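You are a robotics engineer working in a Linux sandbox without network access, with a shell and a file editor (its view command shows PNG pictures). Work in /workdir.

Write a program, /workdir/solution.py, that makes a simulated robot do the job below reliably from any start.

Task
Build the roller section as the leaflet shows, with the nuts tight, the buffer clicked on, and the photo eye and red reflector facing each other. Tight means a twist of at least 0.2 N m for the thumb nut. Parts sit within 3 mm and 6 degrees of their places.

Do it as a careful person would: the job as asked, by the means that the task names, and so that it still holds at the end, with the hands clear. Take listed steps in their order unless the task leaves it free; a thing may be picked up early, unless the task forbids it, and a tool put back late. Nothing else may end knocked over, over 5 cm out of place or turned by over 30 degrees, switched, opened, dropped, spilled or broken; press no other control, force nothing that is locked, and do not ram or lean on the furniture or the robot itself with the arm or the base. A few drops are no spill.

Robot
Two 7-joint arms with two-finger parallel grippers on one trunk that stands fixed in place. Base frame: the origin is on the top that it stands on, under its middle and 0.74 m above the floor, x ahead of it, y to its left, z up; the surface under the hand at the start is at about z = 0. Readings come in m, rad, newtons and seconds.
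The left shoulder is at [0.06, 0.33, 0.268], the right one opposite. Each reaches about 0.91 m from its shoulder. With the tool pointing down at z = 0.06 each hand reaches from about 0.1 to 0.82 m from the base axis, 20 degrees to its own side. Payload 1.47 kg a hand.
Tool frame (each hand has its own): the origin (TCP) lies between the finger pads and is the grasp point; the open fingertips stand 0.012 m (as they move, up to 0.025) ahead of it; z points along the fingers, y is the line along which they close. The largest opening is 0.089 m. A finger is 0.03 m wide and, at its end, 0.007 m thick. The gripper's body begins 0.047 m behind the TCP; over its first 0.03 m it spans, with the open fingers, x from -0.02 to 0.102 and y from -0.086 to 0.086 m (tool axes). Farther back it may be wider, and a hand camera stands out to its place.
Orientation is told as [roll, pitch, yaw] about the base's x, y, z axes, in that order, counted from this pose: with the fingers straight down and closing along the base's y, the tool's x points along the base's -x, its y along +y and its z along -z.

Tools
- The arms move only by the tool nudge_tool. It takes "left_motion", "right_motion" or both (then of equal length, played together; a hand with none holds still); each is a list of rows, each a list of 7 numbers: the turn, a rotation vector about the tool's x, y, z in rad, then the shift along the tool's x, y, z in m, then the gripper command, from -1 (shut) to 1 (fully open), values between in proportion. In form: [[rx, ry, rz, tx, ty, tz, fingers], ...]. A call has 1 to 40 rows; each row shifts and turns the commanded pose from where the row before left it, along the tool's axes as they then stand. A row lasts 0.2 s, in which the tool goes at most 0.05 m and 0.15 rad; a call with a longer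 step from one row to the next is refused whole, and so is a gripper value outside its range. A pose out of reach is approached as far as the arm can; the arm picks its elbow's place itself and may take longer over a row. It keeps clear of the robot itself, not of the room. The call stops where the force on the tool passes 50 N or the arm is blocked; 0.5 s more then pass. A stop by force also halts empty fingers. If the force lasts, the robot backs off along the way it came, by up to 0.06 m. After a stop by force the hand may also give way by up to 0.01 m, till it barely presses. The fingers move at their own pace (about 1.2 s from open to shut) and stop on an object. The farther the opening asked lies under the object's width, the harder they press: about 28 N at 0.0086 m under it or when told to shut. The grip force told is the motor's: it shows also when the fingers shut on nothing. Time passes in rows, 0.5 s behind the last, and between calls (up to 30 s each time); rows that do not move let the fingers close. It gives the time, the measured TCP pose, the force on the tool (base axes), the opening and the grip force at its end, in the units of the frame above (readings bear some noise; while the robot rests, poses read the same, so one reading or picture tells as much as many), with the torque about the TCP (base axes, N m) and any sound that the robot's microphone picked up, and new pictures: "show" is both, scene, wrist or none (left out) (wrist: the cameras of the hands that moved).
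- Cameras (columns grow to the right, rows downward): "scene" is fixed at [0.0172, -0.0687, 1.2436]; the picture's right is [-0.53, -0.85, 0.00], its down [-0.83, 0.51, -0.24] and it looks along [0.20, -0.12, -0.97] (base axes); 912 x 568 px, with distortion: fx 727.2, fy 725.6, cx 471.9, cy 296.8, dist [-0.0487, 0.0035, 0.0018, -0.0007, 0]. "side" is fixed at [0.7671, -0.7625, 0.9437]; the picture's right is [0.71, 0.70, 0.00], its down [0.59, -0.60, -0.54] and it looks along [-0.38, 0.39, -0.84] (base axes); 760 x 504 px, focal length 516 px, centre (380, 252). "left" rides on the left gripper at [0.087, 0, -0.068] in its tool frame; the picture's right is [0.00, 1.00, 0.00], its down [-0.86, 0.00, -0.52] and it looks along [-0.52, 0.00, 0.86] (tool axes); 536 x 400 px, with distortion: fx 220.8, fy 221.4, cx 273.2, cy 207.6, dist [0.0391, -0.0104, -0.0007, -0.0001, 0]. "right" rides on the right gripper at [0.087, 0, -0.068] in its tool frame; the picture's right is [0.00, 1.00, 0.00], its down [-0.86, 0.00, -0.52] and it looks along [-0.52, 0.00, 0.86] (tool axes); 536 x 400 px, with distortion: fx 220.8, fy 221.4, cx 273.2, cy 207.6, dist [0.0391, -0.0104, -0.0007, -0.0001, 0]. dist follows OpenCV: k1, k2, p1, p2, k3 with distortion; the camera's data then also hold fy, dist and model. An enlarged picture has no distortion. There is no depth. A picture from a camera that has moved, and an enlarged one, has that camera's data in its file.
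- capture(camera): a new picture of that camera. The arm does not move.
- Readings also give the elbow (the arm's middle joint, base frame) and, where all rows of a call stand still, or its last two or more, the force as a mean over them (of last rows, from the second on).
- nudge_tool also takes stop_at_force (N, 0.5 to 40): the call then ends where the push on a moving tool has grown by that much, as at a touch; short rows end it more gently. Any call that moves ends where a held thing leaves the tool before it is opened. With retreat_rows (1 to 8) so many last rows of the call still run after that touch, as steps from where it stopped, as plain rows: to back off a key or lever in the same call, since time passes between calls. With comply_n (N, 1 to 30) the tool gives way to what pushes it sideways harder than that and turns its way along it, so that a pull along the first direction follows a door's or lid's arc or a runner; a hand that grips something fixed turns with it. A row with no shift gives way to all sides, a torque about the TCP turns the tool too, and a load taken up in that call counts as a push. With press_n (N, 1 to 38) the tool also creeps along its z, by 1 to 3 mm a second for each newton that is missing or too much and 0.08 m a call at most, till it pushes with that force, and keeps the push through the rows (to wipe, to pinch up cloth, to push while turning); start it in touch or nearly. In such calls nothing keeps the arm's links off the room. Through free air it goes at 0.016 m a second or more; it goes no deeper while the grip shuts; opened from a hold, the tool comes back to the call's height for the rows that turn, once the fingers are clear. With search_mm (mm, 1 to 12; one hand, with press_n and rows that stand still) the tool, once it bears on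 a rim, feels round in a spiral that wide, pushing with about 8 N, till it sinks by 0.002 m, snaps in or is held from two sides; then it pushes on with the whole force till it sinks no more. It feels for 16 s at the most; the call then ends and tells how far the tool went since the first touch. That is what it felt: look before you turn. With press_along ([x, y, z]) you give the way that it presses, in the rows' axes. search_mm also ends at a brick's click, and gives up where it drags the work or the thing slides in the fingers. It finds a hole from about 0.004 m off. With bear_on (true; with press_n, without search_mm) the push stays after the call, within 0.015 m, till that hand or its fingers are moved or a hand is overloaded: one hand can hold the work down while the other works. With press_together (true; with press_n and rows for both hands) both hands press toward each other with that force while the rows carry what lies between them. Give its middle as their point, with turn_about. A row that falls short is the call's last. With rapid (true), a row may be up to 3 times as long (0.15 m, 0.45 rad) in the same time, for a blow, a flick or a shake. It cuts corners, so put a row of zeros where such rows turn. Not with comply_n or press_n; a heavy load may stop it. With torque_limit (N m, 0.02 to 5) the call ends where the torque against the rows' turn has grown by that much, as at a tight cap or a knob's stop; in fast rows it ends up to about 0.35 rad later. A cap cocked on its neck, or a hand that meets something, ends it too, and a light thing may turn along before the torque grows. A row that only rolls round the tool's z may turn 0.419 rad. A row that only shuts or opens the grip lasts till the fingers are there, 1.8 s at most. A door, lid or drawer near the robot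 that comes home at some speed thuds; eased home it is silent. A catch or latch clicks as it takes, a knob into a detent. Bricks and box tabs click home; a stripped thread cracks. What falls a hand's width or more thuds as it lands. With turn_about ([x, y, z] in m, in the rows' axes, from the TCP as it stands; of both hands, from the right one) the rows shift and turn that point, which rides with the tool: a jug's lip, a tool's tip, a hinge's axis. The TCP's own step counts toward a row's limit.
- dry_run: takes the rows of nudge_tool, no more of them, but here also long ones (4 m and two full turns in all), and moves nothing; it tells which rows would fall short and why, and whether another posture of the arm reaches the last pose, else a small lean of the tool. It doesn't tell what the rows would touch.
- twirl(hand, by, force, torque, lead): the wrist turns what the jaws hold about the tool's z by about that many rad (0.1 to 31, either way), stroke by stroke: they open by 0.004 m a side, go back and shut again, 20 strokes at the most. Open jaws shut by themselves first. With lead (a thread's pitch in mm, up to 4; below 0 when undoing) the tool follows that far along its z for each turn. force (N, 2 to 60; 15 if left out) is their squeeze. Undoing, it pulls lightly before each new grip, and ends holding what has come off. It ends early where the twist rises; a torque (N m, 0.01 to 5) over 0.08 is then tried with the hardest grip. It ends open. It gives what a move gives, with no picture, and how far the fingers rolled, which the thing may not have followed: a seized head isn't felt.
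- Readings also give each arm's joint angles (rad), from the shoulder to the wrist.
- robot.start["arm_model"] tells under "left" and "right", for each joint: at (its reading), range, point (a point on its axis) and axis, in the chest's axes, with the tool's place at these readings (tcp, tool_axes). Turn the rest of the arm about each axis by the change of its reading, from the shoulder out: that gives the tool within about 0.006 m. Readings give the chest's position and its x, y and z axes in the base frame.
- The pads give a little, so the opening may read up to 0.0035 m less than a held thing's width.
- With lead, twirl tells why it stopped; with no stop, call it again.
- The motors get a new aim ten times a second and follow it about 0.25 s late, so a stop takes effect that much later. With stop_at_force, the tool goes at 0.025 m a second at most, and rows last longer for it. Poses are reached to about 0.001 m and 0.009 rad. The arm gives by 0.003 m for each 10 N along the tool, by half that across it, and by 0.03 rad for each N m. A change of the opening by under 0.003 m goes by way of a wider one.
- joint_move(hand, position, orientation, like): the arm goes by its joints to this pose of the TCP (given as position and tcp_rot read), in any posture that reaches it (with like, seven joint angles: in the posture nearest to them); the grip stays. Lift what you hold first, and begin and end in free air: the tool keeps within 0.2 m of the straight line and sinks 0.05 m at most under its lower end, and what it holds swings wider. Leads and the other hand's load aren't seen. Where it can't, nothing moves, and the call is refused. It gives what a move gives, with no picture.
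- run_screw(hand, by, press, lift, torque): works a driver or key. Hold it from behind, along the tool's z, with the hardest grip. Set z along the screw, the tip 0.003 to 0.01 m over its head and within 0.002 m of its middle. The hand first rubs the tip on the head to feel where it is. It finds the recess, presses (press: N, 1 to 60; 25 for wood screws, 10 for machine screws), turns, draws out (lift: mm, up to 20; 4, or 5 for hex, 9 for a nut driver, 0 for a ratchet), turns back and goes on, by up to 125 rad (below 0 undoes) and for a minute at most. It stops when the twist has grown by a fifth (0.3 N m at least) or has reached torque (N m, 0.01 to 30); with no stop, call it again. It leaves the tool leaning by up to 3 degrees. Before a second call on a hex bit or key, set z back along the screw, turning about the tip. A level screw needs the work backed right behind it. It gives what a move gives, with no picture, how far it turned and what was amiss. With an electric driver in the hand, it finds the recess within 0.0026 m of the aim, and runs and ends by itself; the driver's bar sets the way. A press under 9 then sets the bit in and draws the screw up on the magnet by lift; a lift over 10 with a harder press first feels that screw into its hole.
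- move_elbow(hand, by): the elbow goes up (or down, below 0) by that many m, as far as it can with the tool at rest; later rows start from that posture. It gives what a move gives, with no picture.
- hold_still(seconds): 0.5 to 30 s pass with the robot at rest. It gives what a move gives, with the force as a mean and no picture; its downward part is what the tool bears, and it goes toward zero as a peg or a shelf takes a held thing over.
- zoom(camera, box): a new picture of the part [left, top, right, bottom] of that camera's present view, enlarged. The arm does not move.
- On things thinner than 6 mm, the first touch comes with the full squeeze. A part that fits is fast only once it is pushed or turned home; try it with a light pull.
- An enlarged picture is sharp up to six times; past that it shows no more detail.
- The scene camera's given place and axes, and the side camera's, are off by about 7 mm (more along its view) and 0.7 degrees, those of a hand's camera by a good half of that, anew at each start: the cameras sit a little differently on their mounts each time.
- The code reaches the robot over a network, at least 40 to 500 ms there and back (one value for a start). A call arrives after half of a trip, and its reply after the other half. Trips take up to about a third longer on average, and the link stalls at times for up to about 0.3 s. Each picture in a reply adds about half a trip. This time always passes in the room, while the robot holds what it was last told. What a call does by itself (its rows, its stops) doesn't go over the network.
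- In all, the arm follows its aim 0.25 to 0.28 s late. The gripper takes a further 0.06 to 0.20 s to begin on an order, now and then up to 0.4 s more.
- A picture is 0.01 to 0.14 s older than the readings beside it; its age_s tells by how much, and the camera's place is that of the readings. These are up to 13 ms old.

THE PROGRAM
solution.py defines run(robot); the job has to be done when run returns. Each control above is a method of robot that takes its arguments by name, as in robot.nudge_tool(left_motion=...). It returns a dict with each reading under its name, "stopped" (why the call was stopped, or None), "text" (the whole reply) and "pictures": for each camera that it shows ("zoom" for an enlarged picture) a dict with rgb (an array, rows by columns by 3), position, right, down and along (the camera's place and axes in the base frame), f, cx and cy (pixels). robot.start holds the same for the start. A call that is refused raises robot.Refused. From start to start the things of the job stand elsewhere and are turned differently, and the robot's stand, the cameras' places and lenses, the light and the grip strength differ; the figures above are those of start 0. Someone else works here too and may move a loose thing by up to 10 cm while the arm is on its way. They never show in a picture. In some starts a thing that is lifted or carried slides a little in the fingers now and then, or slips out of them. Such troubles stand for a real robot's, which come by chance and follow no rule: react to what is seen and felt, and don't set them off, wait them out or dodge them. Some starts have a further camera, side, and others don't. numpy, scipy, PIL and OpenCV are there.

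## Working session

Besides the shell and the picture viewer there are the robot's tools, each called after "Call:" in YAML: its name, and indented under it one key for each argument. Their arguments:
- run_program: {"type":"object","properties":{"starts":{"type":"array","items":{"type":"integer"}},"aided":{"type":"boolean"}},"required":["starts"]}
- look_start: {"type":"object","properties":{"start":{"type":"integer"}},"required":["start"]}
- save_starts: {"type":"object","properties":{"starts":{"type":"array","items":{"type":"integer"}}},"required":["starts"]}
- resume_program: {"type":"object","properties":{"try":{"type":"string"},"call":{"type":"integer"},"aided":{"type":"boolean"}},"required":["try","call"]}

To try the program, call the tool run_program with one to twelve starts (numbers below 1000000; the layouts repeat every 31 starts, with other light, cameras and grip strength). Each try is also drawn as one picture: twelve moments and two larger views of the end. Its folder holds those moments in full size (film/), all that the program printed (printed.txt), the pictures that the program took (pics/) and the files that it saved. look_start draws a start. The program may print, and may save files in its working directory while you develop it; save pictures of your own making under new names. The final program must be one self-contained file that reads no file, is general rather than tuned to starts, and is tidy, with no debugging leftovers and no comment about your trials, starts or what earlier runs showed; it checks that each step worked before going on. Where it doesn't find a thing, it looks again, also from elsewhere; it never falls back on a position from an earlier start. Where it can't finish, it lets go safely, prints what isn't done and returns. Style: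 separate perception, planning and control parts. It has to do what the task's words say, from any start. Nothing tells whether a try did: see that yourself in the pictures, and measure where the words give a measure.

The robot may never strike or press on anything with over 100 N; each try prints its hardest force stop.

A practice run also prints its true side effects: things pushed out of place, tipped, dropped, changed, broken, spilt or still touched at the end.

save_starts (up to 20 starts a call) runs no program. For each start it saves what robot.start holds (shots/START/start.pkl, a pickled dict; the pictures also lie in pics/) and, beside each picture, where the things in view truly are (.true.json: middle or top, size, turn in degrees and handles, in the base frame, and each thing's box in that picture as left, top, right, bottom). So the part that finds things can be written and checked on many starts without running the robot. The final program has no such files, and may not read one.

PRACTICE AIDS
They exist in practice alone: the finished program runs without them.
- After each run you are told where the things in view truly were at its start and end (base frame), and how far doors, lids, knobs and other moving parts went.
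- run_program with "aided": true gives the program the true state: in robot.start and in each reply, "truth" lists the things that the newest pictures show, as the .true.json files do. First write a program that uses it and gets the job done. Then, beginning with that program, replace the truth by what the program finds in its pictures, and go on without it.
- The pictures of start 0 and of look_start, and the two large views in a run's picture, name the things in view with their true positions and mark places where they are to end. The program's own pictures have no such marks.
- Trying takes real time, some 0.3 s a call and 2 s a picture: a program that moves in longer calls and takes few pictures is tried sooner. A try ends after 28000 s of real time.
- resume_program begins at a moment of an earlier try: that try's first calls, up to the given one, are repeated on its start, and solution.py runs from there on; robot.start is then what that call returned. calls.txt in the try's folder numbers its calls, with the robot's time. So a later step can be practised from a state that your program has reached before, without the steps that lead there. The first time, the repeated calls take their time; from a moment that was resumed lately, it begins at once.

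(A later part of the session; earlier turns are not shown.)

```bash
cd /workdir; ls; wc -l src/*; cat src/00_header.py src/10_geometry.py src/20_kit.py src/25_robot.py
```

```text
backup
dev_edit.py
dev_fit0.py
dev_gt.py
dev_load.py
dev_plan.py
dev_plate.py
dev_trace.py
dev_truth.py
dev_util.py
mk
pics
py
runs
shots
solution.py
src
start0
tr
    19 src/00_header.py
   185 src/10_geometry.py
   190 src/20_kit.py
    52 src/25_robot.py
   249 src/30_camera.py
   337 src/32_find.py
   162 src/33_askew.py
   127 src/34_scene.py
   437 src/40_plan.py
   188 src/50_arm.py
   529 src/60_build.py
    67 src/dev_tail.py
    68 src/explore2.py
    36 src/explore_base.py
  2646 total
"""Builds the roller section of the leaflet with two arms.

The file has five parts: geometry, the kit (what the leaflet shows), perception, planning and control.
Lengths are in metres and angles in radians; a pose is a 4 x 4 matrix in the robot's base frame.
"""
import contextlib
import itertools
from dataclasses import dataclass, field
from functools import cached_property, lru_cache

import cv2
import numpy as np
from scipy.ndimage import maximum_filter
from scipy.spatial import ConvexHull
from scipy.spatial.transform import Rotation

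HANDS = ("left", "right")
MM = 0.001


# ======================================================================================================================
# Geometry
# ======================================================================================================================

def pose_of(position=(0.0, 0.0, 0.0), rotation=None):
    pose = np.eye(4)
    pose[:3, 3] = position
    if rotation is not None:
        pose[:3, :3] = rotation
    return pose


def shift(x=0.0, y=0.0, z=0.0):
    return pose_of((x, y, z))


def turn(x=0.0, y=0.0, z=0.0):
    """The pose that turns by this rotation vector."""
    return pose_of(rotation=cv2.Rodrigues(np.array([x, y, z], float))[0])


def flat_pose(x, y, yaw, z=0.0):
    return shift(x, y, z) @ turn(z=yaw)


def twist(values):
    """The pose for three shifts and a rotation vector."""
    return shift(*values[:3]) @ turn(*values[3:6])


def inverse(pose):
    return pose_of(-pose[:3, :3].T @ pose[:3, 3], pose[:3, :3].T)


def moved(pose, points):
    return np.asarray(points) @ pose[:3, :3].T + pose[:3, 3]


def rotation_vector(pose):
    return Rotation.from_matrix(pose[:3, :3]).as_rotvec()


def gap(a, b):
    """Distance and angle between two poses."""
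    return float(np.linalg.norm(a[:3, 3] - b[:3, 3])), float(np.linalg.norm(rotation_vector(inverse(a) @ b)))


def yaw_of(pose):
    return float(np.arctan2(pose[1, 0], pose[0, 0]))


def wrapped(angle, period=2 * np.pi):
    return (angle + period / 2) % period - period / 2


def unit(vectors):
    return vectors / np.maximum(np.linalg.norm(vectors, axis=-1, keepdims=True), 1e-12)


def swinging(direction, goal):
    """The least turn that takes one unit vector to another."""
    return turn(*unit(np.cross(direction, goal)) * np.arccos(np.clip(direction @ goal, -1.0, 1.0)))


def between(a, b, share):
    """The pose that lies this share of the straight way from a to b."""
    return pose_of(a[:3, 3] + share * (b[:3, 3] - a[:3, 3]), (a @ turn(*share * rotation_vector(inverse(a) @ b)))[:3, :3])


def spaced(a, b, step):
    """Evenly spaced points between a and b, without the ends."""
    count = max(1, round(np.linalg.norm(b - a) / step))
    return a + (np.arange(count)[:, None] + 0.5) / count * (b - a)


class Solid:
    """A convex body. Its tint names the colour it shows; a body that is not drawn gives no edges to look for."""

    def __init__(self, points, tint=None, drawn=True):
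        self.points, self.tint, self.drawn = np.asarray(points, float), tint, drawn
        self.hull = ConvexHull(self.points)
        self.planes = self.hull.equations[np.unique(self.hull.equations.round(6), axis=0, return_index=True)[1]]

    def placed(self, pose):
        return Solid(moved(pose, self.points), self.tint, self.drawn)

    def edges(self):
        """Each edge's two ends and the normals of the two faces that meet there."""
        hull = self.hull
        for face, neighbours in enumerate(hull.neighbors):
            for corner, other in enumerate(neighbours):
                first, second = hull.equations[face, :3], hull.equations[other, :3]
                if other > face and first @ second < 0.9999:
                    a, b = self.points[np.delete(hull.simplices[face], corner)]
                    yield a, b, first, second


def box(xs, ys, zs, tint=None, drawn=True):
    """A box from three ranges in millimetres; a single number is a width about zero."""
    ranges = [(-r / 2, r / 2) if np.isscalar(r) else r for r in (xs, ys, zs)]
    return Solid(np.array(list(itertools.product(*ranges))) * MM, tint, drawn)


def ring(x, y, z, radius, sides=24, phase=0.0):
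    """The corners of a level polygon, from millimetres."""
    angles = phase + np.arange(sides) * 2 * np.pi / sides
    return np.column_stack([x + radius * np.cos(angles), y + radius * np.sin(angles), np.full(sides, z)]) * MM


def lathe(x, y, profile, tint=None, sides=24, phase=0.0, drawn=True):
    """An upright convex body from (height, radius) pairs in millimetres."""
    return Solid(np.vstack([ring(x, y, z, radius, sides, phase) for z, radius in profile]), tint, drawn)


class Shape:
    """A rigid thing made of solids and flat outlines, sampled along its edges and over its faces."""

    def __init__(self, solids, outlines=(), step=2 * MM):
        self.solids = list(solids)
        self.planes = np.vstack([solid.planes for solid in self.solids])
        self.first_planes = np.cumsum([0] + [len(solid.planes) for solid in self.solids[:-1]])
        self.corners = np.vstack([solid.points for solid in self.solids])
        self.low, self.high = self.corners.min(axis=0), self.corners.max(axis=0)
        self.middle, self.radius = (self.low + self.high) / 2, np.linalg.norm(self.high - self.low) / 2
        self._sample_edges(outlines, step)
        self._sample_faces(step)

    def _sample_edges(self, outlines, step):
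        lines = [edge for solid in self.solids if solid.drawn for edge in solid.edges()]
        for corners, normal in outlines:
            lines += [(a, b, normal, normal) for a, b in zip(corners, np.roll(corners, -1, axis=0))]
        rows = [np.concatenate([point, unit(b - a), first, second])
                for a, b, first, second in lines for point in spaced(a, b, step)]
        rows = np.array(rows).reshape(-1, 12)
        points, _, first, second = np.split(rows, 4, axis=1)
        outside = self.distance(points + 0.1 * MM * (first + second)) > 0
        across = 0.1 * MM * (first - second)
        seam = outside & (np.minimum(self.distance(points + across), self.distance(points - across)) < -0.01 * MM)
        buried = self.distance(points) < -0.1 * MM
        self.edge_points, self.tangents, self.first, self.second = np.split(rows[~seam & ~buried], 4, axis=1)
        bend = (self.first * self.second).sum(axis=1)
        self.sharp = (bend < 0.6) | (bend > 0.9999)
        self.edge_weights = np.ones(len(self.sharp))

    def _sample_faces(self, step):
        random = np.random.default_rng(0)
        points, normals, tints = [], [], []
        for solid in self.solids:
            triangles = solid.points[solid.hull.simplices]
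            areas = np.linalg.norm(np.cross(triangles[:, 1] - triangles[:, 0], triangles[:, 2] - triangles[:, 0]), axis=1)
            count = int(np.clip(areas.sum() / (2 * step) ** 2, 12, 600))
            chosen = random.choice(len(areas), count, p=areas / areas.sum())
            points.append(np.einsum("nk,nkd->nd", random.dirichlet([1, 1, 1], count), triangles[chosen]))
            normals.append(solid.hull.equations[chosen, :3])
            tints += [solid.tint or ""] * count
        self.face_points, self.face_normals, self.face_tints = np.vstack(points), np.vstack(normals), np.array(tints)

    @cached_property
    def skin(self):
        """Points spread over the whole surface."""
        points = np.vstack([self.corners, self.edge_points, self.face_points])
        return points[np.unique(np.round(points / (3 * MM)), axis=0, return_index=True)[1]]

    def _heights(self, points):
        return points @ self.planes[:, :3].T + self.planes[:, 3]

    def distance(self, points):
        """A lower bound of the points' distance, below zero inside."""
        return np.maximum.reduceat(self._heights(points), self.first_planes, axis=1).min(axis=1)

    def hides(self, points, eye, margin):
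        """Which points lie behind this shape, grown by the margin, as seen from the eye."""
        sight = points - eye
        along = np.clip((sight @ (self.middle - eye)) / (sight * sight).sum(axis=1), 0.0, 1.0)
        near = np.linalg.norm(eye + along[:, None] * sight - self.middle, axis=1) < self.radius + abs(margin)
        hidden = np.zeros(len(points), bool)
        if near.any():
            at_point = self._heights(points[near]) - margin
            rate = self._heights(eye) - margin - at_point
            crossing = -at_point / np.where(np.abs(rate) < 1e-12, 1e-12, rate)
            enter = np.maximum.reduceat(np.where(rate < 0, crossing, 0.0), self.first_planes, axis=1)
            leave = np.minimum.reduceat(np.where(rate >= 0, crossing, 1.0), self.first_planes, axis=1)
            hidden[near] = (np.maximum(enter, 0.0) < np.minimum(leave, 1.0)).any(axis=1)
        return hidden

# ======================================================================================================================
# The kit: shapes in millimetres, and the places that the leaflet gives them
# ======================================================================================================================

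UP = np.array([0.0, 0.0, 1.0])
PLATE_TOP, STUD_TOP, PIN_TOP, POST_TOP = 10, 77, 41, 91
RAIL_MIDDLE, RAIL_SIDE, HOLE_REACH = -16.5, 70, 145
SLOTS = tuple(46 * (k - 2.5) for k in range(6))
STUDS = tuple((RAIL_MIDDLE + end * HOLE_REACH, side * RAIL_SIDE) for end in (-1, 1) for side in (1, -1))
POST_AT, POST_SIDE, PIN_AT, PIN_SIDE = 29.5, 98, 166.5, 25
ARROW = np.array([(-137, -99.5), (-47, -99.5), (-47, -107), (-17, -96.5), (-47, -86), (-47, -93.5), (-137, -93.5)]) * MM
ARROW_OUTLINE = [(np.array([(x, y, 10.3 * MM) for x, y in ARROW]), UP)]
SQUARE = dict(sides=4, phase=np.pi / 4)


def holes(places, radius, half_height, **polygon):
    """The mouths of upright through holes."""
    return [(ring(x, 0, side * half_height, radius, **polygon), side * UP) for x in places for side in (1, -1)]


def lying(solid):
    """An upright body laid along x."""
    return solid.placed(turn(y=np.pi / 2))


def plate_shape():
    solids = [box(362.4, 223.4, (0, PLATE_TOP), "plain"), box((-137, -25), (-99, -94), (PLATE_TOP, 10.2), "red", False)]
    solids += [lathe(x, y, [(PLATE_TOP, 3), (STUD_TOP - 1, 3), (STUD_TOP, 2)], sides=16) for x, y in STUDS]
    for side in (1, -1):
        solids.append(lathe(PIN_AT, side * PIN_SIDE, [(PLATE_TOP, 3), (PIN_TOP - 5, 3), (PIN_TOP, 1.5)], sides=16))
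        solids.append(lathe(POST_AT, side * POST_SIDE, [(PLATE_TOP, 5.66), (POST_TOP - 5, 5.66), (POST_TOP, 2.8)], **SQUARE))
    return Shape(solids, ARROW_OUTLINE, step=4 * MM)


def rail_shape():
    solids = [box(316, 16, (-18, 5), "black")]
    walls = [(-158, 0)] + [(x + side * 4.5, side) for x in SLOTS for side in (-1, 1)] + [(158, 0)]
    for ends in zip(walls[::2], walls[1::2]):
        corners = [(x + side * chamfer, y, z) for x, side in ends for z, chamfer in ((5, 0), (14, 0), (18, 2.6))
                   for y in (-8, 8)]
        solids.append(Solid(np.array(corners) * MM, "black"))
    return Shape(solids, holes((-HOLE_REACH, HOLE_REACH), 4, 18, sides=12), step=3 * MM)


def roller_shape(tint):
    """A steel roller's sides mirror the table, so they count for less than its ends and its axle."""
    shape = Shape([lying(lathe(0, 0, [(-59.5, 14.5), (-58, 16), (58, 16), (59.5, 14.5)], tint, sides=32)),
                   lying(lathe(0, 0, [(-60, 12.8), (60, 12.8)])),
                   lying(lathe(0, 0, [(-75.6, 3.3), (-74.9, 4), (74.9, 4), (75.6, 3.3)], sides=12))], step=2.5 * MM)
    if tint == "steel":
        shape.edge_weights[np.abs(shape.edge_points[:, 0]) < 57.9 * MM] = 0.25
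    return shape


def socketed(*solids):
    """A part that goes onto a post. Its off-centre hole tells its heading, so the hole's edges count for more."""
    shape = Shape(solids, holes((0,), 6.5, 11, **SQUARE), 1.5 * MM)
    shape.edge_weights[np.abs(shape.edge_points[:, :2]).max(axis=1) < 5 * MM] = 4.0
    return shape


def rack_shape():
    solids = [box(290, (y - 6, y + 6), (0, 6), "wood") for y in (-40, 40)]
    solids += [box((x - 4, x + 4), 68, (0, 6), "wood") for x in (-139, 139)]
    solids += [box((46.4 * k - 6, 46.4 * k + 6), (y - 6, y + 6), (6, 18), "wood") for k in range(-3, 4) for y in (-40, 40)]
    return Shape(solids, step=4 * MM)


BOARD = shift(z=3 * MM) @ turn(y=np.radians(-60))


def leaflet_shape():
    """The board leans back along x from its lower edge, over a flat foot."""
    return Shape([box((0, 300), 420, (-3, 0), "plain").placed(BOARD), box((0, 200), 420, (0, 3))], step=6 * MM)


def spins(count):
    return [turn(z=2 * np.pi * k / count) for k in range(count)]


FLIP = turn(x=np.pi)
ON_SIDE, ON_END = [turn(x=np.pi / 2)], [turn(y=np.pi / 2)]


@dataclass(frozen=True, eq=False)
class Kind:
    """A sort of thing.

    spin: how many turns about its upright axis look alike; flips: whether it is the same upside down;
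    fallen: how else it can lie; depth: how far the fingertips reach past its middle; offsets: where along it
    it may be gripped; enough: the share of its outline that has to be in view to know it; clarity: how plainly its
    outline shows in a picture.
    """
    name: str
    count: int
    shape: Shape
    tint: str
    spin: int = 2
    flips: bool = False
    fallen: tuple = ()
    depth: float = 0.0
    offsets: tuple = (0.0,)
    enough: float = 0.6
    clarity: float = 0.92

    @property
    def attitudes(self):
        return np.eye(4), *self.fallen

    @property
    def symmetries(self):
        return [flip @ spin for flip in (np.eye(4), FLIP)[:1 + self.flips] for spin in spins(self.spin)]


PLATE = Kind("bed plate", 1, plate_shape(), "plain", spin=1, enough=0.3)
LEAFLET = Kind("leaflet", 1, leaflet_shape(), "plain", spin=1, enough=0.2)
RACK = Kind("roller rack", 1, rack_shape(), "wood", enough=0.3, clarity=0.7)
LONG_OFFSETS, ROLLER_OFFSETS = (0.0, 0.023, -0.023, 0.046, -0.046), (0.0, 0.014, -0.014, 0.028, -0.028)
RAIL = Kind("side rail", 2, rail_shape(), "black", fallen=(*ON_SIDE, FLIP), depth=11 * MM, offsets=LONG_OFFSETS)
BAR = Kind("guide bar", 2, Shape([box(316, 16, 18, "yellow")], holes((-HOLE_REACH, HOLE_REACH), 4, 9, sides=12), 3 * MM),
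           "yellow", flips=True, fallen=(*ON_SIDE,), depth=1 * MM, offsets=LONG_OFFSETS)
STEEL_ROLLER = Kind("steel roller", 4, roller_shape("steel"), "steel", depth=11 * MM, offsets=ROLLER_OFFSETS, clarity=0.75)
HIGHLIGHT = (box(120, 18, (-4, 16), "shiny"), box(152, 6, 8, "shiny"))
RED_ROLLER = Kind("red roller", 2, roller_shape("red"), "red", depth=11 * MM, offsets=ROLLER_OFFSETS, clarity=0.85)
NUT = Kind("thumb nut", 4, Shape([lathe(0, 0, [(-2, 12.8), (8, 12.8)], "gold"), lathe(0, 0, [(-8, 7.75), (-2, 7.75)], "gold")],
                                 holes((0,), 3.3, 8, sides=12), 1.5 * MM),
           "gold", spin=12, fallen=(*ON_SIDE, FLIP, turn(x=0.87)), depth=4.5 * MM, clarity=0.8)
STOP = Kind("end stop", 1, Shape([box(84, 14, 62, "blue")], holes((-PIN_SIDE, PIN_SIDE), 4, 31, sides=12)),
            "blue", flips=True, fallen=(*ON_SIDE, *ON_END), offsets=(0.0, 0.015, -0.015))
BUFFER = Kind("buffer", 1, Shape([box(72, 24.4, (3, 10), "black"), box(72, (7.2, 12.2), (-10, 3), "black"),
                                  box(72, (-12.2, -7.2), (-10, 3), "black")], step=1.5 * MM),
              "black", fallen=(*ON_SIDE, *ON_END, FLIP), depth=6 * MM, offsets=(0.0, 0.012, -0.012))
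SLEEVE = Kind("post sleeve", 2, Shape([box(19.6, 19.6, 56, "grey")], holes((0,), 6.5, 28, **SQUARE), 1.5 * MM),
              "grey", spin=4, flips=True, fallen=(*ON_SIDE,))
EYE = Kind("photo eye", 1, socketed(box((-9.6, 16.2), 21.8, 22, "orange"), lying(lathe(0, 0, [(16.2, 8), (24.4, 8)], "black"))),
           "orange", spin=1, flips=True, fallen=(*ON_SIDE, *ON_END, turn(y=-np.pi / 2)), depth=7 * MM)
REFLECTOR = Kind("reflector", 1, socketed(box((-9.6, 16), 29.8, 22, "white"), box((16, 18.4), 26, 18, "red")),
                 "white", spin=1, flips=True, fallen=(*ON_SIDE, *ON_END, turn(y=-np.pi / 2)), depth=7 * MM)
ROLLERS, LONG_PARTS = (RED_ROLLER, STEEL_ROLLER), (RAIL, BAR)
PARTS = (RAIL, BAR, *ROLLERS, STOP, BUFFER, EYE, REFLECTOR, SLEEVE, NUT)
RACK_LEVEL, SLOT_PITCH = 6 * MM, 46.2 * MM
THREAD_LENGTH, THREAD_PITCH = 6 * MM, 1 * MM


def plainest(kind, pose):
    """The same pose of a part, told with as little tilt as its symmetry allows."""
    if kind in ROLLERS:
        return pose @ turn(x=np.arctan2(-pose[2, 1], pose[2, 2]))
    if kind is NUT and abs(pose[2, 2]) < 0.999:
        return pose @ turn(z=np.arctan2(-pose[2, 0], pose[2, 1]))
    return pose @ FLIP if kind.flips and pose[2, 2] < 0 else pose


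@dataclass(frozen=True, eq=False)
class Step:
    """A part's place on the plate, and how far above that place it first meets what it goes onto."""
    name: str
    kind: Kind
    place: np.ndarray
    entry: float


def leaflet_steps():
    """The leaflet's steps in their order. The plate's x runs along its arrow, which lies on its side of negative y."""
    def steps(kind, entry, *places):
        return [Step(kind.name + (f" {number}" if len(places) > 1 else ""), kind,
                     flat_pose(x * MM, y * MM, np.radians(yaw), z * MM), entry * MM)
                for number, (x, y, z, yaw) in enumerate(places, 1)]

    rollers = [Step(f"{kind.name} in slot {number}", kind, flat_pose((RAIL_MIDDLE + slot) * MM, 0, np.pi / 2, 38 * MM), 24 * MM)
               for number, (slot, kind) in enumerate(zip(SLOTS, [STEEL_ROLLER] * 3 + [RED_ROLLER, STEEL_ROLLER, RED_ROLLER]), 1)]
    return (*steps(RAIL, STUD_TOP - PLATE_TOP, (RAIL_MIDDLE, RAIL_SIDE, 28, 0), (RAIL_MIDDLE, -RAIL_SIDE, 28, 0)), *rollers,
            *steps(BAR, STUD_TOP - 46, (RAIL_MIDDLE, RAIL_SIDE, 55, 0), (RAIL_MIDDLE, -RAIL_SIDE, 55, 0)),
            *steps(NUT, STUD_TOP - 64, *((x, y, 72, 0) for x, y in STUDS)),
            *steps(STOP, PIN_TOP - PLATE_TOP, (PIN_AT, 0, 41, 90)), *steps(BUFFER, 12, (PIN_AT, 0, 70.2, 90)),
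            *steps(SLEEVE, POST_TOP - PLATE_TOP, (POST_AT, POST_SIDE, 38, 0), (POST_AT, -POST_SIDE, 38, 0)),
            *steps(EYE, POST_TOP - 66, (POST_AT, -POST_SIDE, 77, 90)), *steps(REFLECTOR, POST_TOP - 66, (POST_AT, POST_SIDE, 77, -90)))


STEPS = leaflet_steps()


@lru_cache(maxsize=None)
def assembly_kind(steps):
    """The plate with these steps' parts on it, as one thing."""
    solids = PLATE.shape.solids + [solid.placed(step.place) for step in steps for solid in step.kind.shape.solids]
    return Kind("assembly", 1, Shape(solids, ARROW_OUTLINE, step=4 * MM), "", spin=1, enough=0.1)


# ======================================================================================================================
# The robot's body
# ======================================================================================================================

WIDEST = 88.9 * MM
FINGERS_DOWN = np.diag([-1.0, 1.0, -1.0, 1.0])
SHOULDERS = {"left": np.array([0.06, 0.33, 0.268]), "right": np.array([0.06, -0.33, 0.268])}
OUTWARD = {"left": 1, "right": -1}
WRIST_BEHIND, WRIST_ASIDE = 0.247, 0.076
FINGER_BOXES = 4
CAMERA_MOUNT = shift(0.087, 0.0, -0.0675) @ turn(y=-0.5434) @ turn(z=np.pi / 2)


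def other(hand):
    return HANDS[1 - HANDS.index(hand)]


def tip_reach(opening):
    """How far the fingertips stand ahead of the TCP."""
    return np.sqrt(0.055 ** 2 - (opening / 2 - 0.009) ** 2) - 0.030


@lru_cache(maxsize=None)
def hand_boxes(opening_mm):
    """The hand as boxes, each a lower and an upper corner in the tool's axes: the fingers first, then the rest."""
    half, tip = opening_mm / 2, tip_reach(opening_mm * MM) / MM
    side = [((-15, 15), (half, half + 11), (tip - 38, tip)), ((-15, 15), (half, half + 24), (tip - 52, tip - 38)),
            ((-18, 18), (half, 50 + 0.6 * half), (-50, tip - 52))]
    sides = [ranges for x, (y0, y1), z in side for ranges in ((x, (y0, y1), z), (x, (-y1, -y0), z))]
    body = [((-27, 27), (-60 - 0.6 * half, 60 + 0.6 * half), (-85, -47)), ((-40, 40), (-54, 54), (-170, -85)),
            ((-58, -34), (-15, 15), (-120, -80)), ((20, 113), (-20, 20), (-104, -62)), ((-46, 46), (-46, 46), (-300, -170))]
    return np.array(sides + body).transpose(0, 2, 1) * MM


@lru_cache(maxsize=None)
def finger_shape(opening_mm):
    """The parts of the hand that its own camera sees."""
    return Shape([box(*corners.T / MM) for corners in hand_boxes(opening_mm)[:7]], step=0.05)


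def stand_shape():
    solids = [lathe(0, 0, [(0, 53), (48, 53)], sides=12), lathe(0, 0, [(48, 30), (80, 30)], sides=8),
              box((-110, 76), 60, (78, 100)), lathe(-7, 0, [(100, 20), (700, 20)], sides=8)]
    for x, y, _ in np.array(list(SHOULDERS.values())) / MM:
        solids += [lathe(x, y, [(0, 66), (16, 66)], sides=12), lathe(x, y, [(16, 53), (330, 53)], sides=12)]
    return Shape(solids, step=6 * MM)


STAND = stand_shape()
SHOULDER_SWEEP = Shape([lathe(x / MM, y / MM, [(170, 115), (620, 115)], sides=12) for x, y, _ in SHOULDERS.values()], step=0.01)
```

```bash
cd /workdir; cat src/40_plan.py
```

```text
# ======================================================================================================================
# Planning: reach, clearance, routes, and which hand takes which part where
# ======================================================================================================================

TRAVEL_HEIGHT, LONG_PART_HEIGHT, SURVEY_HEIGHT, LOWEST_HOVER = 0.17, 0.25, 0.36, 0.145
ROW_SHIFT, ROW_TURN = 0.045, 0.14
MOST_ROLL = 2.6
AMPLE = 0.03


def to_polar(hand, tool):
    """The tool's reach, bearing and height about the shoulder, the wrist's roll, and the tool's lean (two numbers)."""
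    offset = tool[:2, 3] - SHOULDERS[hand][:2]
    bearing = np.arctan2(offset[1], offset[0])
    local = turn(z=-bearing) @ tool @ FINGERS_DOWN
    lean = unit(np.cross(UP, local[:3, 2])) * np.arccos(np.clip(local[2, 2], -1.0, 1.0))
    return np.array([np.linalg.norm(offset), bearing, tool[2, 3], wrapped(yaw_of(turn(*-lean) @ local) - np.pi), *lean[:2]])


def from_polar(hand, polar):
    reach, bearing, height, roll, *lean = polar
    return flat_pose(*SHOULDERS[hand][:2], bearing, height) @ shift(reach) @ turn(*lean) @ turn(z=roll + np.pi) @ FINGERS_DOWN


def stretch(hand, tool):
    """How far the wrist is from the shoulder."""
    wrist = tool[:3, 3] - WRIST_BEHIND * tool[:3, 2] - SHOULDERS[hand]
    along = wrist @ tool[:3, 2]
    return float(np.hypot(along, np.linalg.norm(wrist - along * tool[:3, 2]) - WRIST_ASIDE))


def in_reach(hand, tool):
    return 0.15 < stretch(hand, tool) < 0.615


def strain(hand, tool):
    """A cost for poses near the limits of the arm, infinite beyond them."""
    _, bearing, _, roll, *_ = to_polar(hand, tool)
    if not in_reach(hand, tool) or abs(roll) > MOST_ROLL or abs(bearing) > 2.0:
        return np.inf
    length = stretch(hand, tool)
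    return 0.1 * abs(roll) + 2 * max(0.0, abs(roll) - 2.1) + 15 * max(0.0, length - 0.55, 0.2 - length)


def hover_over(hand, tool, kind):
    """Where the hand waits and looks before it goes to this pose, or None if it can't get high enough."""
    hover = tool @ shift(z=-0.1)
    for height in np.arange(LONG_PART_HEIGHT if kind in LONG_PARTS else TRAVEL_HEIGHT, LOWEST_HOVER, -0.02):
        hover[2, 3] = height
        if in_reach(hand, hover):
            return hover
    return None


class Room:
    """The things in the way, as points."""

    def __init__(self, things, shapes=(STAND,)):
        self.points = np.vstack([shape.skin for shape in shapes] + [moved(thing.pose, thing.kind.shape.skin) for thing in things])

    def clearances(self, pose, boxes):
        """How far each of the boxes (lower and upper corners in this pose's axes) is from things and from the table."""
        middles, halves = boxes.mean(axis=1), (boxes[:, 1] - boxes[:, 0]) / 2
        heights = moved(pose, middles)[:, 2] - halves @ np.abs(pose[2, :3])
        local = moved(inverse(pose), self.points[self.points[:, 2] > heights.min() - AMPLE])
        local = local[((local > boxes[:, 0].min(axis=0) - AMPLE) & (local < boxes[:, 1].max(axis=0) + AMPLE)).all(axis=1)]
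        outside = np.maximum(np.abs(local[:, None] - middles) - halves, 0.0)
        return np.sqrt((outside * outside).sum(axis=2).min(axis=0, initial=AMPLE ** 2)), heights

    def round_hand(self, tool, opening):
        """The clearance of the fingers, and that of the rest of the hand."""
        distances, heights = self.clearances(tool, hand_boxes(round(opening / MM)))
        fingers = distances[:FINGER_BOXES].min() if heights[:FINGER_BOXES].min() > 0.9 * MM else 0.0
        return fingers, min(distances[FINGER_BOXES:].min(), heights[FINGER_BOXES:].min())

    def round_part(self, kind, pose):
        return np.min(self.clearances(pose, np.array([[kind.shape.low, kind.shape.high]])))


SHOULDER_ROOM = Room([], [SHOULDER_SWEEP])


def route(room, hand, start, end, opening, load=None):
    """Tool poses between two polar ones along which the hand and its load keep clear, or None."""
    def clearance(tool):
        if not in_reach(hand, tool):
            return 0.0
        spaces = [*room.round_hand(tool, opening)]
        if load:
            spaces += [each.round_part(load.kind, tool @ inverse(load.hold)) for each in (room, SHOULDER_ROOM)]
        return min(spaces)

    ends = [from_polar(hand, polar) for polar in (start, end)]
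    at_ends = min(clearance(tool) for tool in ends)
    wanted = np.clip(at_ends - 2 * MM, 3 * MM, 16 * MM)

    def clear(tool):
        space = clearance(tool)
        return space >= wanted or (space >= at_ends and gap(tool, ends[0])[0] < 0.1 and tool[2, 3] > start[2] + 0.02)

    for height, reach, rolls in itertools.product((0.0, 0.23, 0.3, SURVEY_HEIGHT), (None, 0.45, 0.33), range(3)):
        first, last = start.copy(), end.copy()
        for corner in (first, last):
            corner[0], corner[2] = reach or corner[0], max(corner[2], height)
        middle = (first + last) / 2
        middle[3] = (middle[3], start[3], end[3])[rolls]
        poses = polar_path(hand, [start, first, middle, last, end])
        if all(map(clear, poses[:-1])):
            return poses
    return None


def polar_path(hand, corners):
    """Tool poses a row apart along straight lines in polar coordinates."""
    poses = []
    for a, b in zip(corners, corners[1:]):
        change = b - a
        rows = max(np.linalg.norm([change[0], change[1] * max(a[0], b[0]), change[2]]) / ROW_SHIFT,
                   np.linalg.norm([change[1] + change[3], *change[4:]]) / ROW_TURN)
        count = int(np.ceil(rows * 1.02 - 1e-6))
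        poses += [from_polar(hand, a + change * (k + 1) / count) for k in range(count)]
    return poses or [from_polar(hand, corners[-1])]


def upright(kind, pose):
    return plainest(kind, pose)[2, 2] > 0.99


def extent(kind, pose, direction):
    """Where a part in this pose begins and ends along a direction."""
    along = moved(pose, kind.shape.corners) @ direction
    return along.min(), along.max()


def closing_directions(kind, pose):
    """The directions, not too steep, along which the fingers can close on a part, each with a cost."""
    if abs(pose[2, 2]) > 0.8 and kind.spin >= 4:
        return [((pose @ spin)[:3, 1], 0.0) for spin in spins(kind.spin)]
    return [(way * pose[:3, axis], 0.0 if axis == 1 else 1.0) for axis in range(3) for way in (1, -1)
            if abs(pose[2, axis]) < 0.72 and kind.shape.high[axis] - kind.shape.low[axis] < WIDEST - 4 * MM]


def rests(kind, pose, closing):
    """The attitudes in which a part that is held along this direction can be laid down, each with the turn about that
    direction that it takes."""
    level = unit(closing * (1, 1, 0))
    squared = swinging(closing, level) @ pose_of(rotation=pose[:3, :3])
    axis = squared[:3, np.abs(closing @ pose[:3, :3]).argmin()]
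    for tip in wrapped(np.arctan2(np.cross(axis, UP) @ level, axis @ UP), np.pi / 2) + np.array([0, -np.pi / 2, np.pi / 2]):
        rest = turn(*level * tip) @ squared
        if abs(tip) < 1.6 and np.ptp(extent(kind, rest, UP)) < 0.1:
            yield rest, tip


def quarter_turns(kind, pose, most=3):
    """How often a part that lies flat must be laid on another face before it stands upright."""
    pose = plainest(kind, pose)
    if upright(kind, pose):
        return 0
    if kind in LONG_PARTS:
        return 1 if pose[2, 2] > -0.5 else 2
    if most == 0:
        return np.inf
    return 1 + min((quarter_turns(kind, rest, most - 1) for closing, _ in closing_directions(kind, pose)[:4]
                    for rest, tip in rests(kind, pose, closing) if abs(tip) > 0.1), default=np.inf)


@dataclass(eq=False)
class Grasp:
    """A way to hold a part: hold is the tool's pose in the part's axes, rest the attitude in which it can then be laid
    down, and sag how far it has slid toward the fingertips."""
    kind: Kind
    hold: np.ndarray
    width: float
    cost: float
    rest: np.ndarray
    sag: float = 0.0


def grasp_on(kind, pose, closing, rest, lean=0.0, offset=0.0, rise=0.0):
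    """The grasp with the fingers closing along this direction and leaning about it, or None if the pads would miss.

    The fingers are drawn back where they would touch the ground, now or when the part is laid down."""
    down = unit(closing[2] * closing - UP)
    axes = pose_of(rotation=np.column_stack([np.cross(closing, down), closing, down])) @ turn(y=lean)
    across, forward = axes[:3, 0], axes[:3, 2]
    near, far = extent(kind, pose, closing)
    depth = kind.depth if lean == 0 and upright(kind, pose) else max(kind.depth, 7 * MM)
    tips = pose[:3, 3] + closing * ((near + far) / 2 - pose[:3, 3] @ closing) + depth * forward + offset * across
    for up in (-down, pose[:3, :3] @ rest[2, :3]):
        lowest = tips @ up - 0.015 * abs(across @ up)
        tips = tips + up * max(0.0, extent(kind, pose, up)[0] + 2 * MM - lowest)
    tool = shift(*(tips - rise * down - tip_reach(far - near) * forward)) @ axes
    points = moved(inverse(tool) @ pose, np.vstack([kind.shape.edge_points, kind.shape.face_points]))
    touched = points[(np.abs(points[:, 0]) < 0.012) & (np.abs(points[:, 1]) > (far - near) / 2 - 0.3 * MM)]
    if tip_reach(far - near) - touched[:, 2].min(initial=np.inf) < 4.5 * MM:
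        return None
    return Grasp(kind, inverse(pose) @ tool, far - near, 50 * abs(offset) + 400 * rise, rest)


LEANS = np.radians([0, -15, 15, -28, 30, -35, 45, 55, 62])
QUARTER_TURN_COST = 6.0


def plain_grasps(thing):
    """The grasps from straight above on a part that lies flat."""
    for closing, cost in closing_directions(thing.kind, thing.pose):
        for offset in thing.kind.offsets if abs(closing @ thing.pose[:3, 0]) < 0.5 else (0.0,):
            grasp = grasp_on(thing.kind, thing.pose, closing, pose_of(rotation=thing.pose[:3, :3]), offset=offset)
            if grasp:
                grasp.cost += cost
                yield grasp


def all_grasps(thing, cramped):
    """The grasps by which a part can be laid elsewhere, the cheapest first; the quarter turns still needed after it count
    toward the cost. With cramped, those that take hold of it further from its middle."""
    kind, pose, grasps = thing.kind, thing.pose, []
    for closing, cost in closing_directions(kind, pose):
        offsets = kind.offsets if abs(closing @ pose[:3, 0]) < 0.5 else (0.0,)
        places = [(offset, 0.0) for offset in offsets]
        if cramped:
            further = max(offsets) * 1.4 + 6 * MM
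            places = list(itertools.product((*offsets[:3], further, -further), (0.0, 3.5 * MM, 7 * MM, 12 * MM)))
        for rest, tip in rests(kind, pose, closing):
            turns = quarter_turns(kind, rest)
            if not thing.askew and abs(tip) > 0.1 and turns >= quarter_turns(kind, pose):
                continue
            for lean, (offset, rise) in itertools.product(LEANS, places):
                grasp = LEANS.min() - 0.01 < lean + tip < LEANS.max() + 0.01 and grasp_on(kind, pose, closing, rest, lean, offset, rise)
                if grasp:
                    grasp.cost += cost + 3 * max(abs(lean), abs(lean + tip)) + QUARTER_TURN_COST * turns
                    grasps.append(grasp)
    return sorted(grasps, key=lambda grasp: grasp.cost)


@dataclass(eq=False)
class Access:
    """How a hand gets to a tool pose: from which hover and direction, and how wide its open fingers are there."""
    hand: str
    tool: np.ndarray
    hover: np.ndarray
    back: np.ndarray
    opening: float
    cost: float

    def before(self, tool, distance):
        return shift(*distance * self.back) @ tool

    def way_in(self):
        return [self.before(self.tool, distance) for distance in (NEAR, NEARER, 0.0)]

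    def resembles(self, access):
        distance, angle = gap(self.tool, access.tool)
        return self.hand == access.hand and distance < 5 * MM and angle < 0.12


@dataclass(eq=False)
class Transfer:
    """One hand takes a thing and brings it to a target pose: its place, a spot on the table from which it can go on,
    or a pose in the air where the other hand takes it over, by the grasp and the access in taking."""
    thing: Thing
    grasp: Grasp
    pick: Access
    put: Access
    target: np.ndarray
    final: bool = False
    taking: tuple = ()

    @property
    def cost(self):
        return self.grasp.cost + self.pick.cost + self.put.cost


PICK_GAPS, RELEASE_GAPS = np.array([12, 8, 5, 3.5, 2.4, 1.6]) * MM, np.array([8, 5, 2.5]) * MM
NEAR, NEARER = 0.06, 0.032
MEETINGS, MEETING_OFFSET, MEETING_DISTANCE = ((0.4, 0.24), (0.34, 0.27), (0.45, 0.3)), 0.046, 0.11


def access(room, hand, grasp, pose, gaps, least):
    """The way to a part in this pose with the best of the fingers' gaps, or None where there is no room for it."""
    tool = pose @ grasp.hold
    cost = strain(hand, tool)
    hover = hover_over(hand, tool, grasp.kind) if cost < np.inf else None
    if hover is None or room.round_hand(tool, min(WIDEST, grasp.width + 2 * gaps[-1]))[1] < 5 * MM:
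        return None
    openings = np.minimum(WIDEST, grasp.width + 2 * gaps)
    (fingers, body), opening = max(((room.round_hand(tool, opening), float(opening)) for opening in openings),
                                   key=lambda entry: min(entry[0][0], entry[0][1] / 3))
    if fingers < least or body < 5 * MM:
        return None
    for back in (UP, -tool[:3, 2]):
        way = (shift(*NEARER / 2 * back) @ tool, shift(*NEARER * back) @ tool, shift(*NEAR * back) @ tool, hover)
        spaces = np.min([room.round_hand(above, opening) for above in way], axis=0)
        if spaces[0] >= least and spaces[1] >= 5 * MM:
            crowding = 3 * max(0.0, 1 - fingers / gaps[1]) + 3 * max(0.0, 1 - min(body, spaces[1]) / (20 * MM))
            crowding += 2 * (SHOULDER_ROOM.round_hand(tool, opening)[1] < 2 * MM)
            return Access(hand, tool, hover, back, opening, cost + crowding)
    return None


def picking(room, hand, grasp, pose):
    """Rollers lie close together, but they are round and guide the fingers in."""
    return access(room, hand, grasp, pose, PICK_GAPS, (0.2 if grasp.kind in ROLLERS else 1.5) * MM)


def in_the_air(hand, tool, opening):
    """The way to a pose in free air, along the fingers."""
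    return Access(hand, tool, tool @ shift(z=-MEETING_DISTANCE), -tool[:3, 2], opening, strain(hand, tool))


class Planner:
    """Lists the transfers that bring a step's part to its place, or nearer to it, the best first.

    Parts that have fallen or lie on the plate come first, before anything is built over them."""

    def __init__(self, scene, step, busy_hand):
        self.scene, self.step, self.busy_hand = scene, step, busy_hand
        self.room = Room(scene.things)
        self.parts = [thing for thing in scene.loose if thing.kind is step.kind]
        self.astray = [thing for thing in self.parts if not self._ready(thing) or extent(thing.kind, thing.pose, UP)[0] > 8 * MM]
        self.placing_room = Room([thing for thing in scene.things if thing not in self.astray[:1]])
        self.places = [scene.plate.pose @ step.place @ spin for spin in spins(step.kind.spin)]
        self._placings = {}

    @staticmethod
    def _ready(thing):
        return not thing.askew and upright(thing.kind, thing.pose)

    def _ranked(self, transfers):
        return sorted(transfers, key=lambda transfer: transfer.cost + 0.3 * (transfer.pick.hand != self.busy_hand))

    def transfers(self):
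        for parts in (self.astray, [thing for thing in self.parts if thing not in self.astray]):
            yield from self._ranked(transfer for thing in parts for transfer in self._onward(thing, self.room))
            for cramped in (False, True):
                for thing in parts:
                    yield from self._detours(thing, cramped)

    def placing(self, hand, grasp, place):
        key = hand, (place @ grasp.hold).round(4).tobytes()
        if key not in self._placings:
            self._placings[key] = access(self.placing_room, hand, grasp, place, RELEASE_GAPS, 0.2 * MM)
        return self._placings[key]

    def twirlings(self):
        """The grasp on a nut that sits at the start of its thread, and the ways to it."""
        raised = [shift(z=THREAD_LENGTH) @ place for place in self.places]
        grasp = next(plain_grasps(Thing(NUT, raised[0])))
        ways = [way for hand in HANDS for place in raised for way in [self.placing(hand, grasp, place)] if way]
        return grasp, sorted(ways, key=lambda way: way.cost + (way.hand != self.busy_hand))

    def _onward(self, thing, room):
        """The transfers that take a part that lies flat to its place, or a long one on its side to the other hand."""
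        if thing.askew or not (self._ready(thing) or thing.kind in LONG_PARTS):
            return
        for grasp, hand in itertools.product(plain_grasps(thing), HANDS):
            if self._ready(thing):
                puts = [(put, place, True) for place in self.places for put in [self.placing(hand, grasp, place)] if put]
            else:
                puts = list(self._meetings(thing, hand, grasp))
            pick = puts and picking(room, hand, grasp, thing.pose)
            if pick:
                yield Transfer(thing, grasp, pick, *min(puts, key=lambda entry: entry[0].cost))

    def _meetings(self, thing, hand, grasp):
        """Where the hand can hold a long part out, leaning to its own side, so that the other one gets it a quarter turn
        nearer upright by leaning to the other side."""
        kind, lean = thing.kind, turn(x=-OUTWARD[hand] * np.pi / 4)
        if abs(grasp.hold[0, 3]) < MEETING_OFFSET - MM:
            return
        for (x, z), spin in itertools.product(MEETINGS, spins(2)):
            put = in_the_air(hand, shift(x, 0.0, z) @ lean @ spin @ FINGERS_DOWN, grasp.width + 20 * MM)
            target = put.tool @ inverse(grasp.hold)
            rest = lean @ pose_of(rotation=target[:3, :3])
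            if quarter_turns(kind, rest) >= quarter_turns(kind, thing.pose) or self.room.round_part(kind, target) < 0.02:
                continue
            takings = [(taken, in_the_air(other(hand), target @ taken.hold, taken.width + 24 * MM))
                       for taken in plain_grasps(Thing(kind, rest)) if abs(taken.hold[0, 3] + grasp.hold[0, 3]) < MM]
            taking = min(takings, key=lambda entry: entry[1].cost)
            put.cost += taking[1].cost
            if put.cost < np.inf:
                yield put, target, False, taking

    def _detours(self, thing, cramped):
        """The transfers that lay a part elsewhere on the table. They are checked in batches, as that takes time."""
        grasps = all_grasps(thing, cramped)
        for first in range(0, len(grasps), 40):
            picks = [(grasp, pick) for grasp in grasps[first:first + 40] for hand in HANDS
                     for pick in [picking(self.room, hand, grasp, thing.pose)] if pick]
            for grasp, pick in sorted(picks, key=lambda entry: entry[0].cost + entry[1].cost)[:8]:
                for put, target in itertools.islice(self.set_downs(pick.hand, grasp, thing), 1):
                    yield Transfer(thing, grasp, pick, put, target)

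    def _can_go_on(self, thing, room):
        if self._ready(thing) or thing.kind in LONG_PARTS:
            return any(onward.cost < 7 for onward in self._onward(thing, room))
        turns = quarter_turns(thing.kind, thing.pose)
        return any(picking(room, hand, grasp, thing.pose) for grasp in all_grasps(thing, False)
                   if grasp.cost < QUARTER_TURN_COST * turns for hand in HANDS)

    def set_downs(self, hand, grasp, absent=None, going_on=True):
        """The ways to free spots on the table, and the part's poses there; with going_on, only spots from which a hand
        can go on with it."""
        others = self.scene.without(absent)
        for target in itertools.islice(self._spots(others, hand, grasp), 24 if going_on else 200):
            there = Thing(grasp.kind, plainest(grasp.kind, target))
            room = Room(others + [there])
            put = access(room, hand, grasp, target, RELEASE_GAPS, 2 * MM)
            if put and (not going_on or self._can_go_on(there, room)):
                yield put, target

    def _spots(self, others, hand, grasp):
        """Poses of a held part on the table, those with the most room and the easiest reach first."""
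        kind, table = grasp.kind, self.scene.table
        area = Map((0.1, max(table.low[1] + 0.05, -0.62)), (0.62, min(table.high[1] - 0.05, 0.62)), 4 * MM)
        free = area.free_space(Room(others).points)
        hands = [each for each in HANDS if in_reach(each, shift(z=0.1) @ self.places[0] @ FINGERS_DOWN)]
        places = np.array(list(itertools.product(*(np.arange(low, high, 0.02) for low, high in zip(area.low, area.high)))))
        reaches = {each: np.linalg.norm(places - SHOULDERS[each][:2], axis=1) for each in HANDS}
        awkward = {each: 15 * np.maximum(np.abs(reach - 0.43) - 0.13, 0.0) for each, reach in reaches.items()}
        costs = awkward[hand] + np.min([awkward[each] for each in hands or HANDS], axis=0)
        wanted = 0.06 if upright(kind, grasp.rest) and abs((grasp.rest @ grasp.hold)[2, 2]) > 0.9 else 0.11
        found = []
        for yaw in np.arange(0, 2 * np.pi, np.pi / 8):
            rest = turn(z=yaw - yaw_of(grasp.rest @ grasp.hold)) @ laid(kind, grasp.rest)
            outline = moved(rest, kind.shape.skin[::max(1, len(kind.shape.skin) // 120)])[:, :2]
            spaces = sample(free, (places[:, None] + outline - area.low) / area.cell, cv2.BORDER_CONSTANT).min(axis=1)
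            total = np.where(spaces > 0.012, costs + 2.4 * np.maximum(1 - spaces / wanted, 0.0), np.inf)
            for _ in range(4):
                index = total.argmin()
                target = shift(*places[index]) @ rest
                found.append((total[index] + strain(hand, target @ grasp.hold), target))
                total[np.linalg.norm(places - places[index], axis=1) < 0.07] = np.inf
        return [target for cost, target in sorted(found, key=lambda entry: entry[0]) if cost < np.inf]
```

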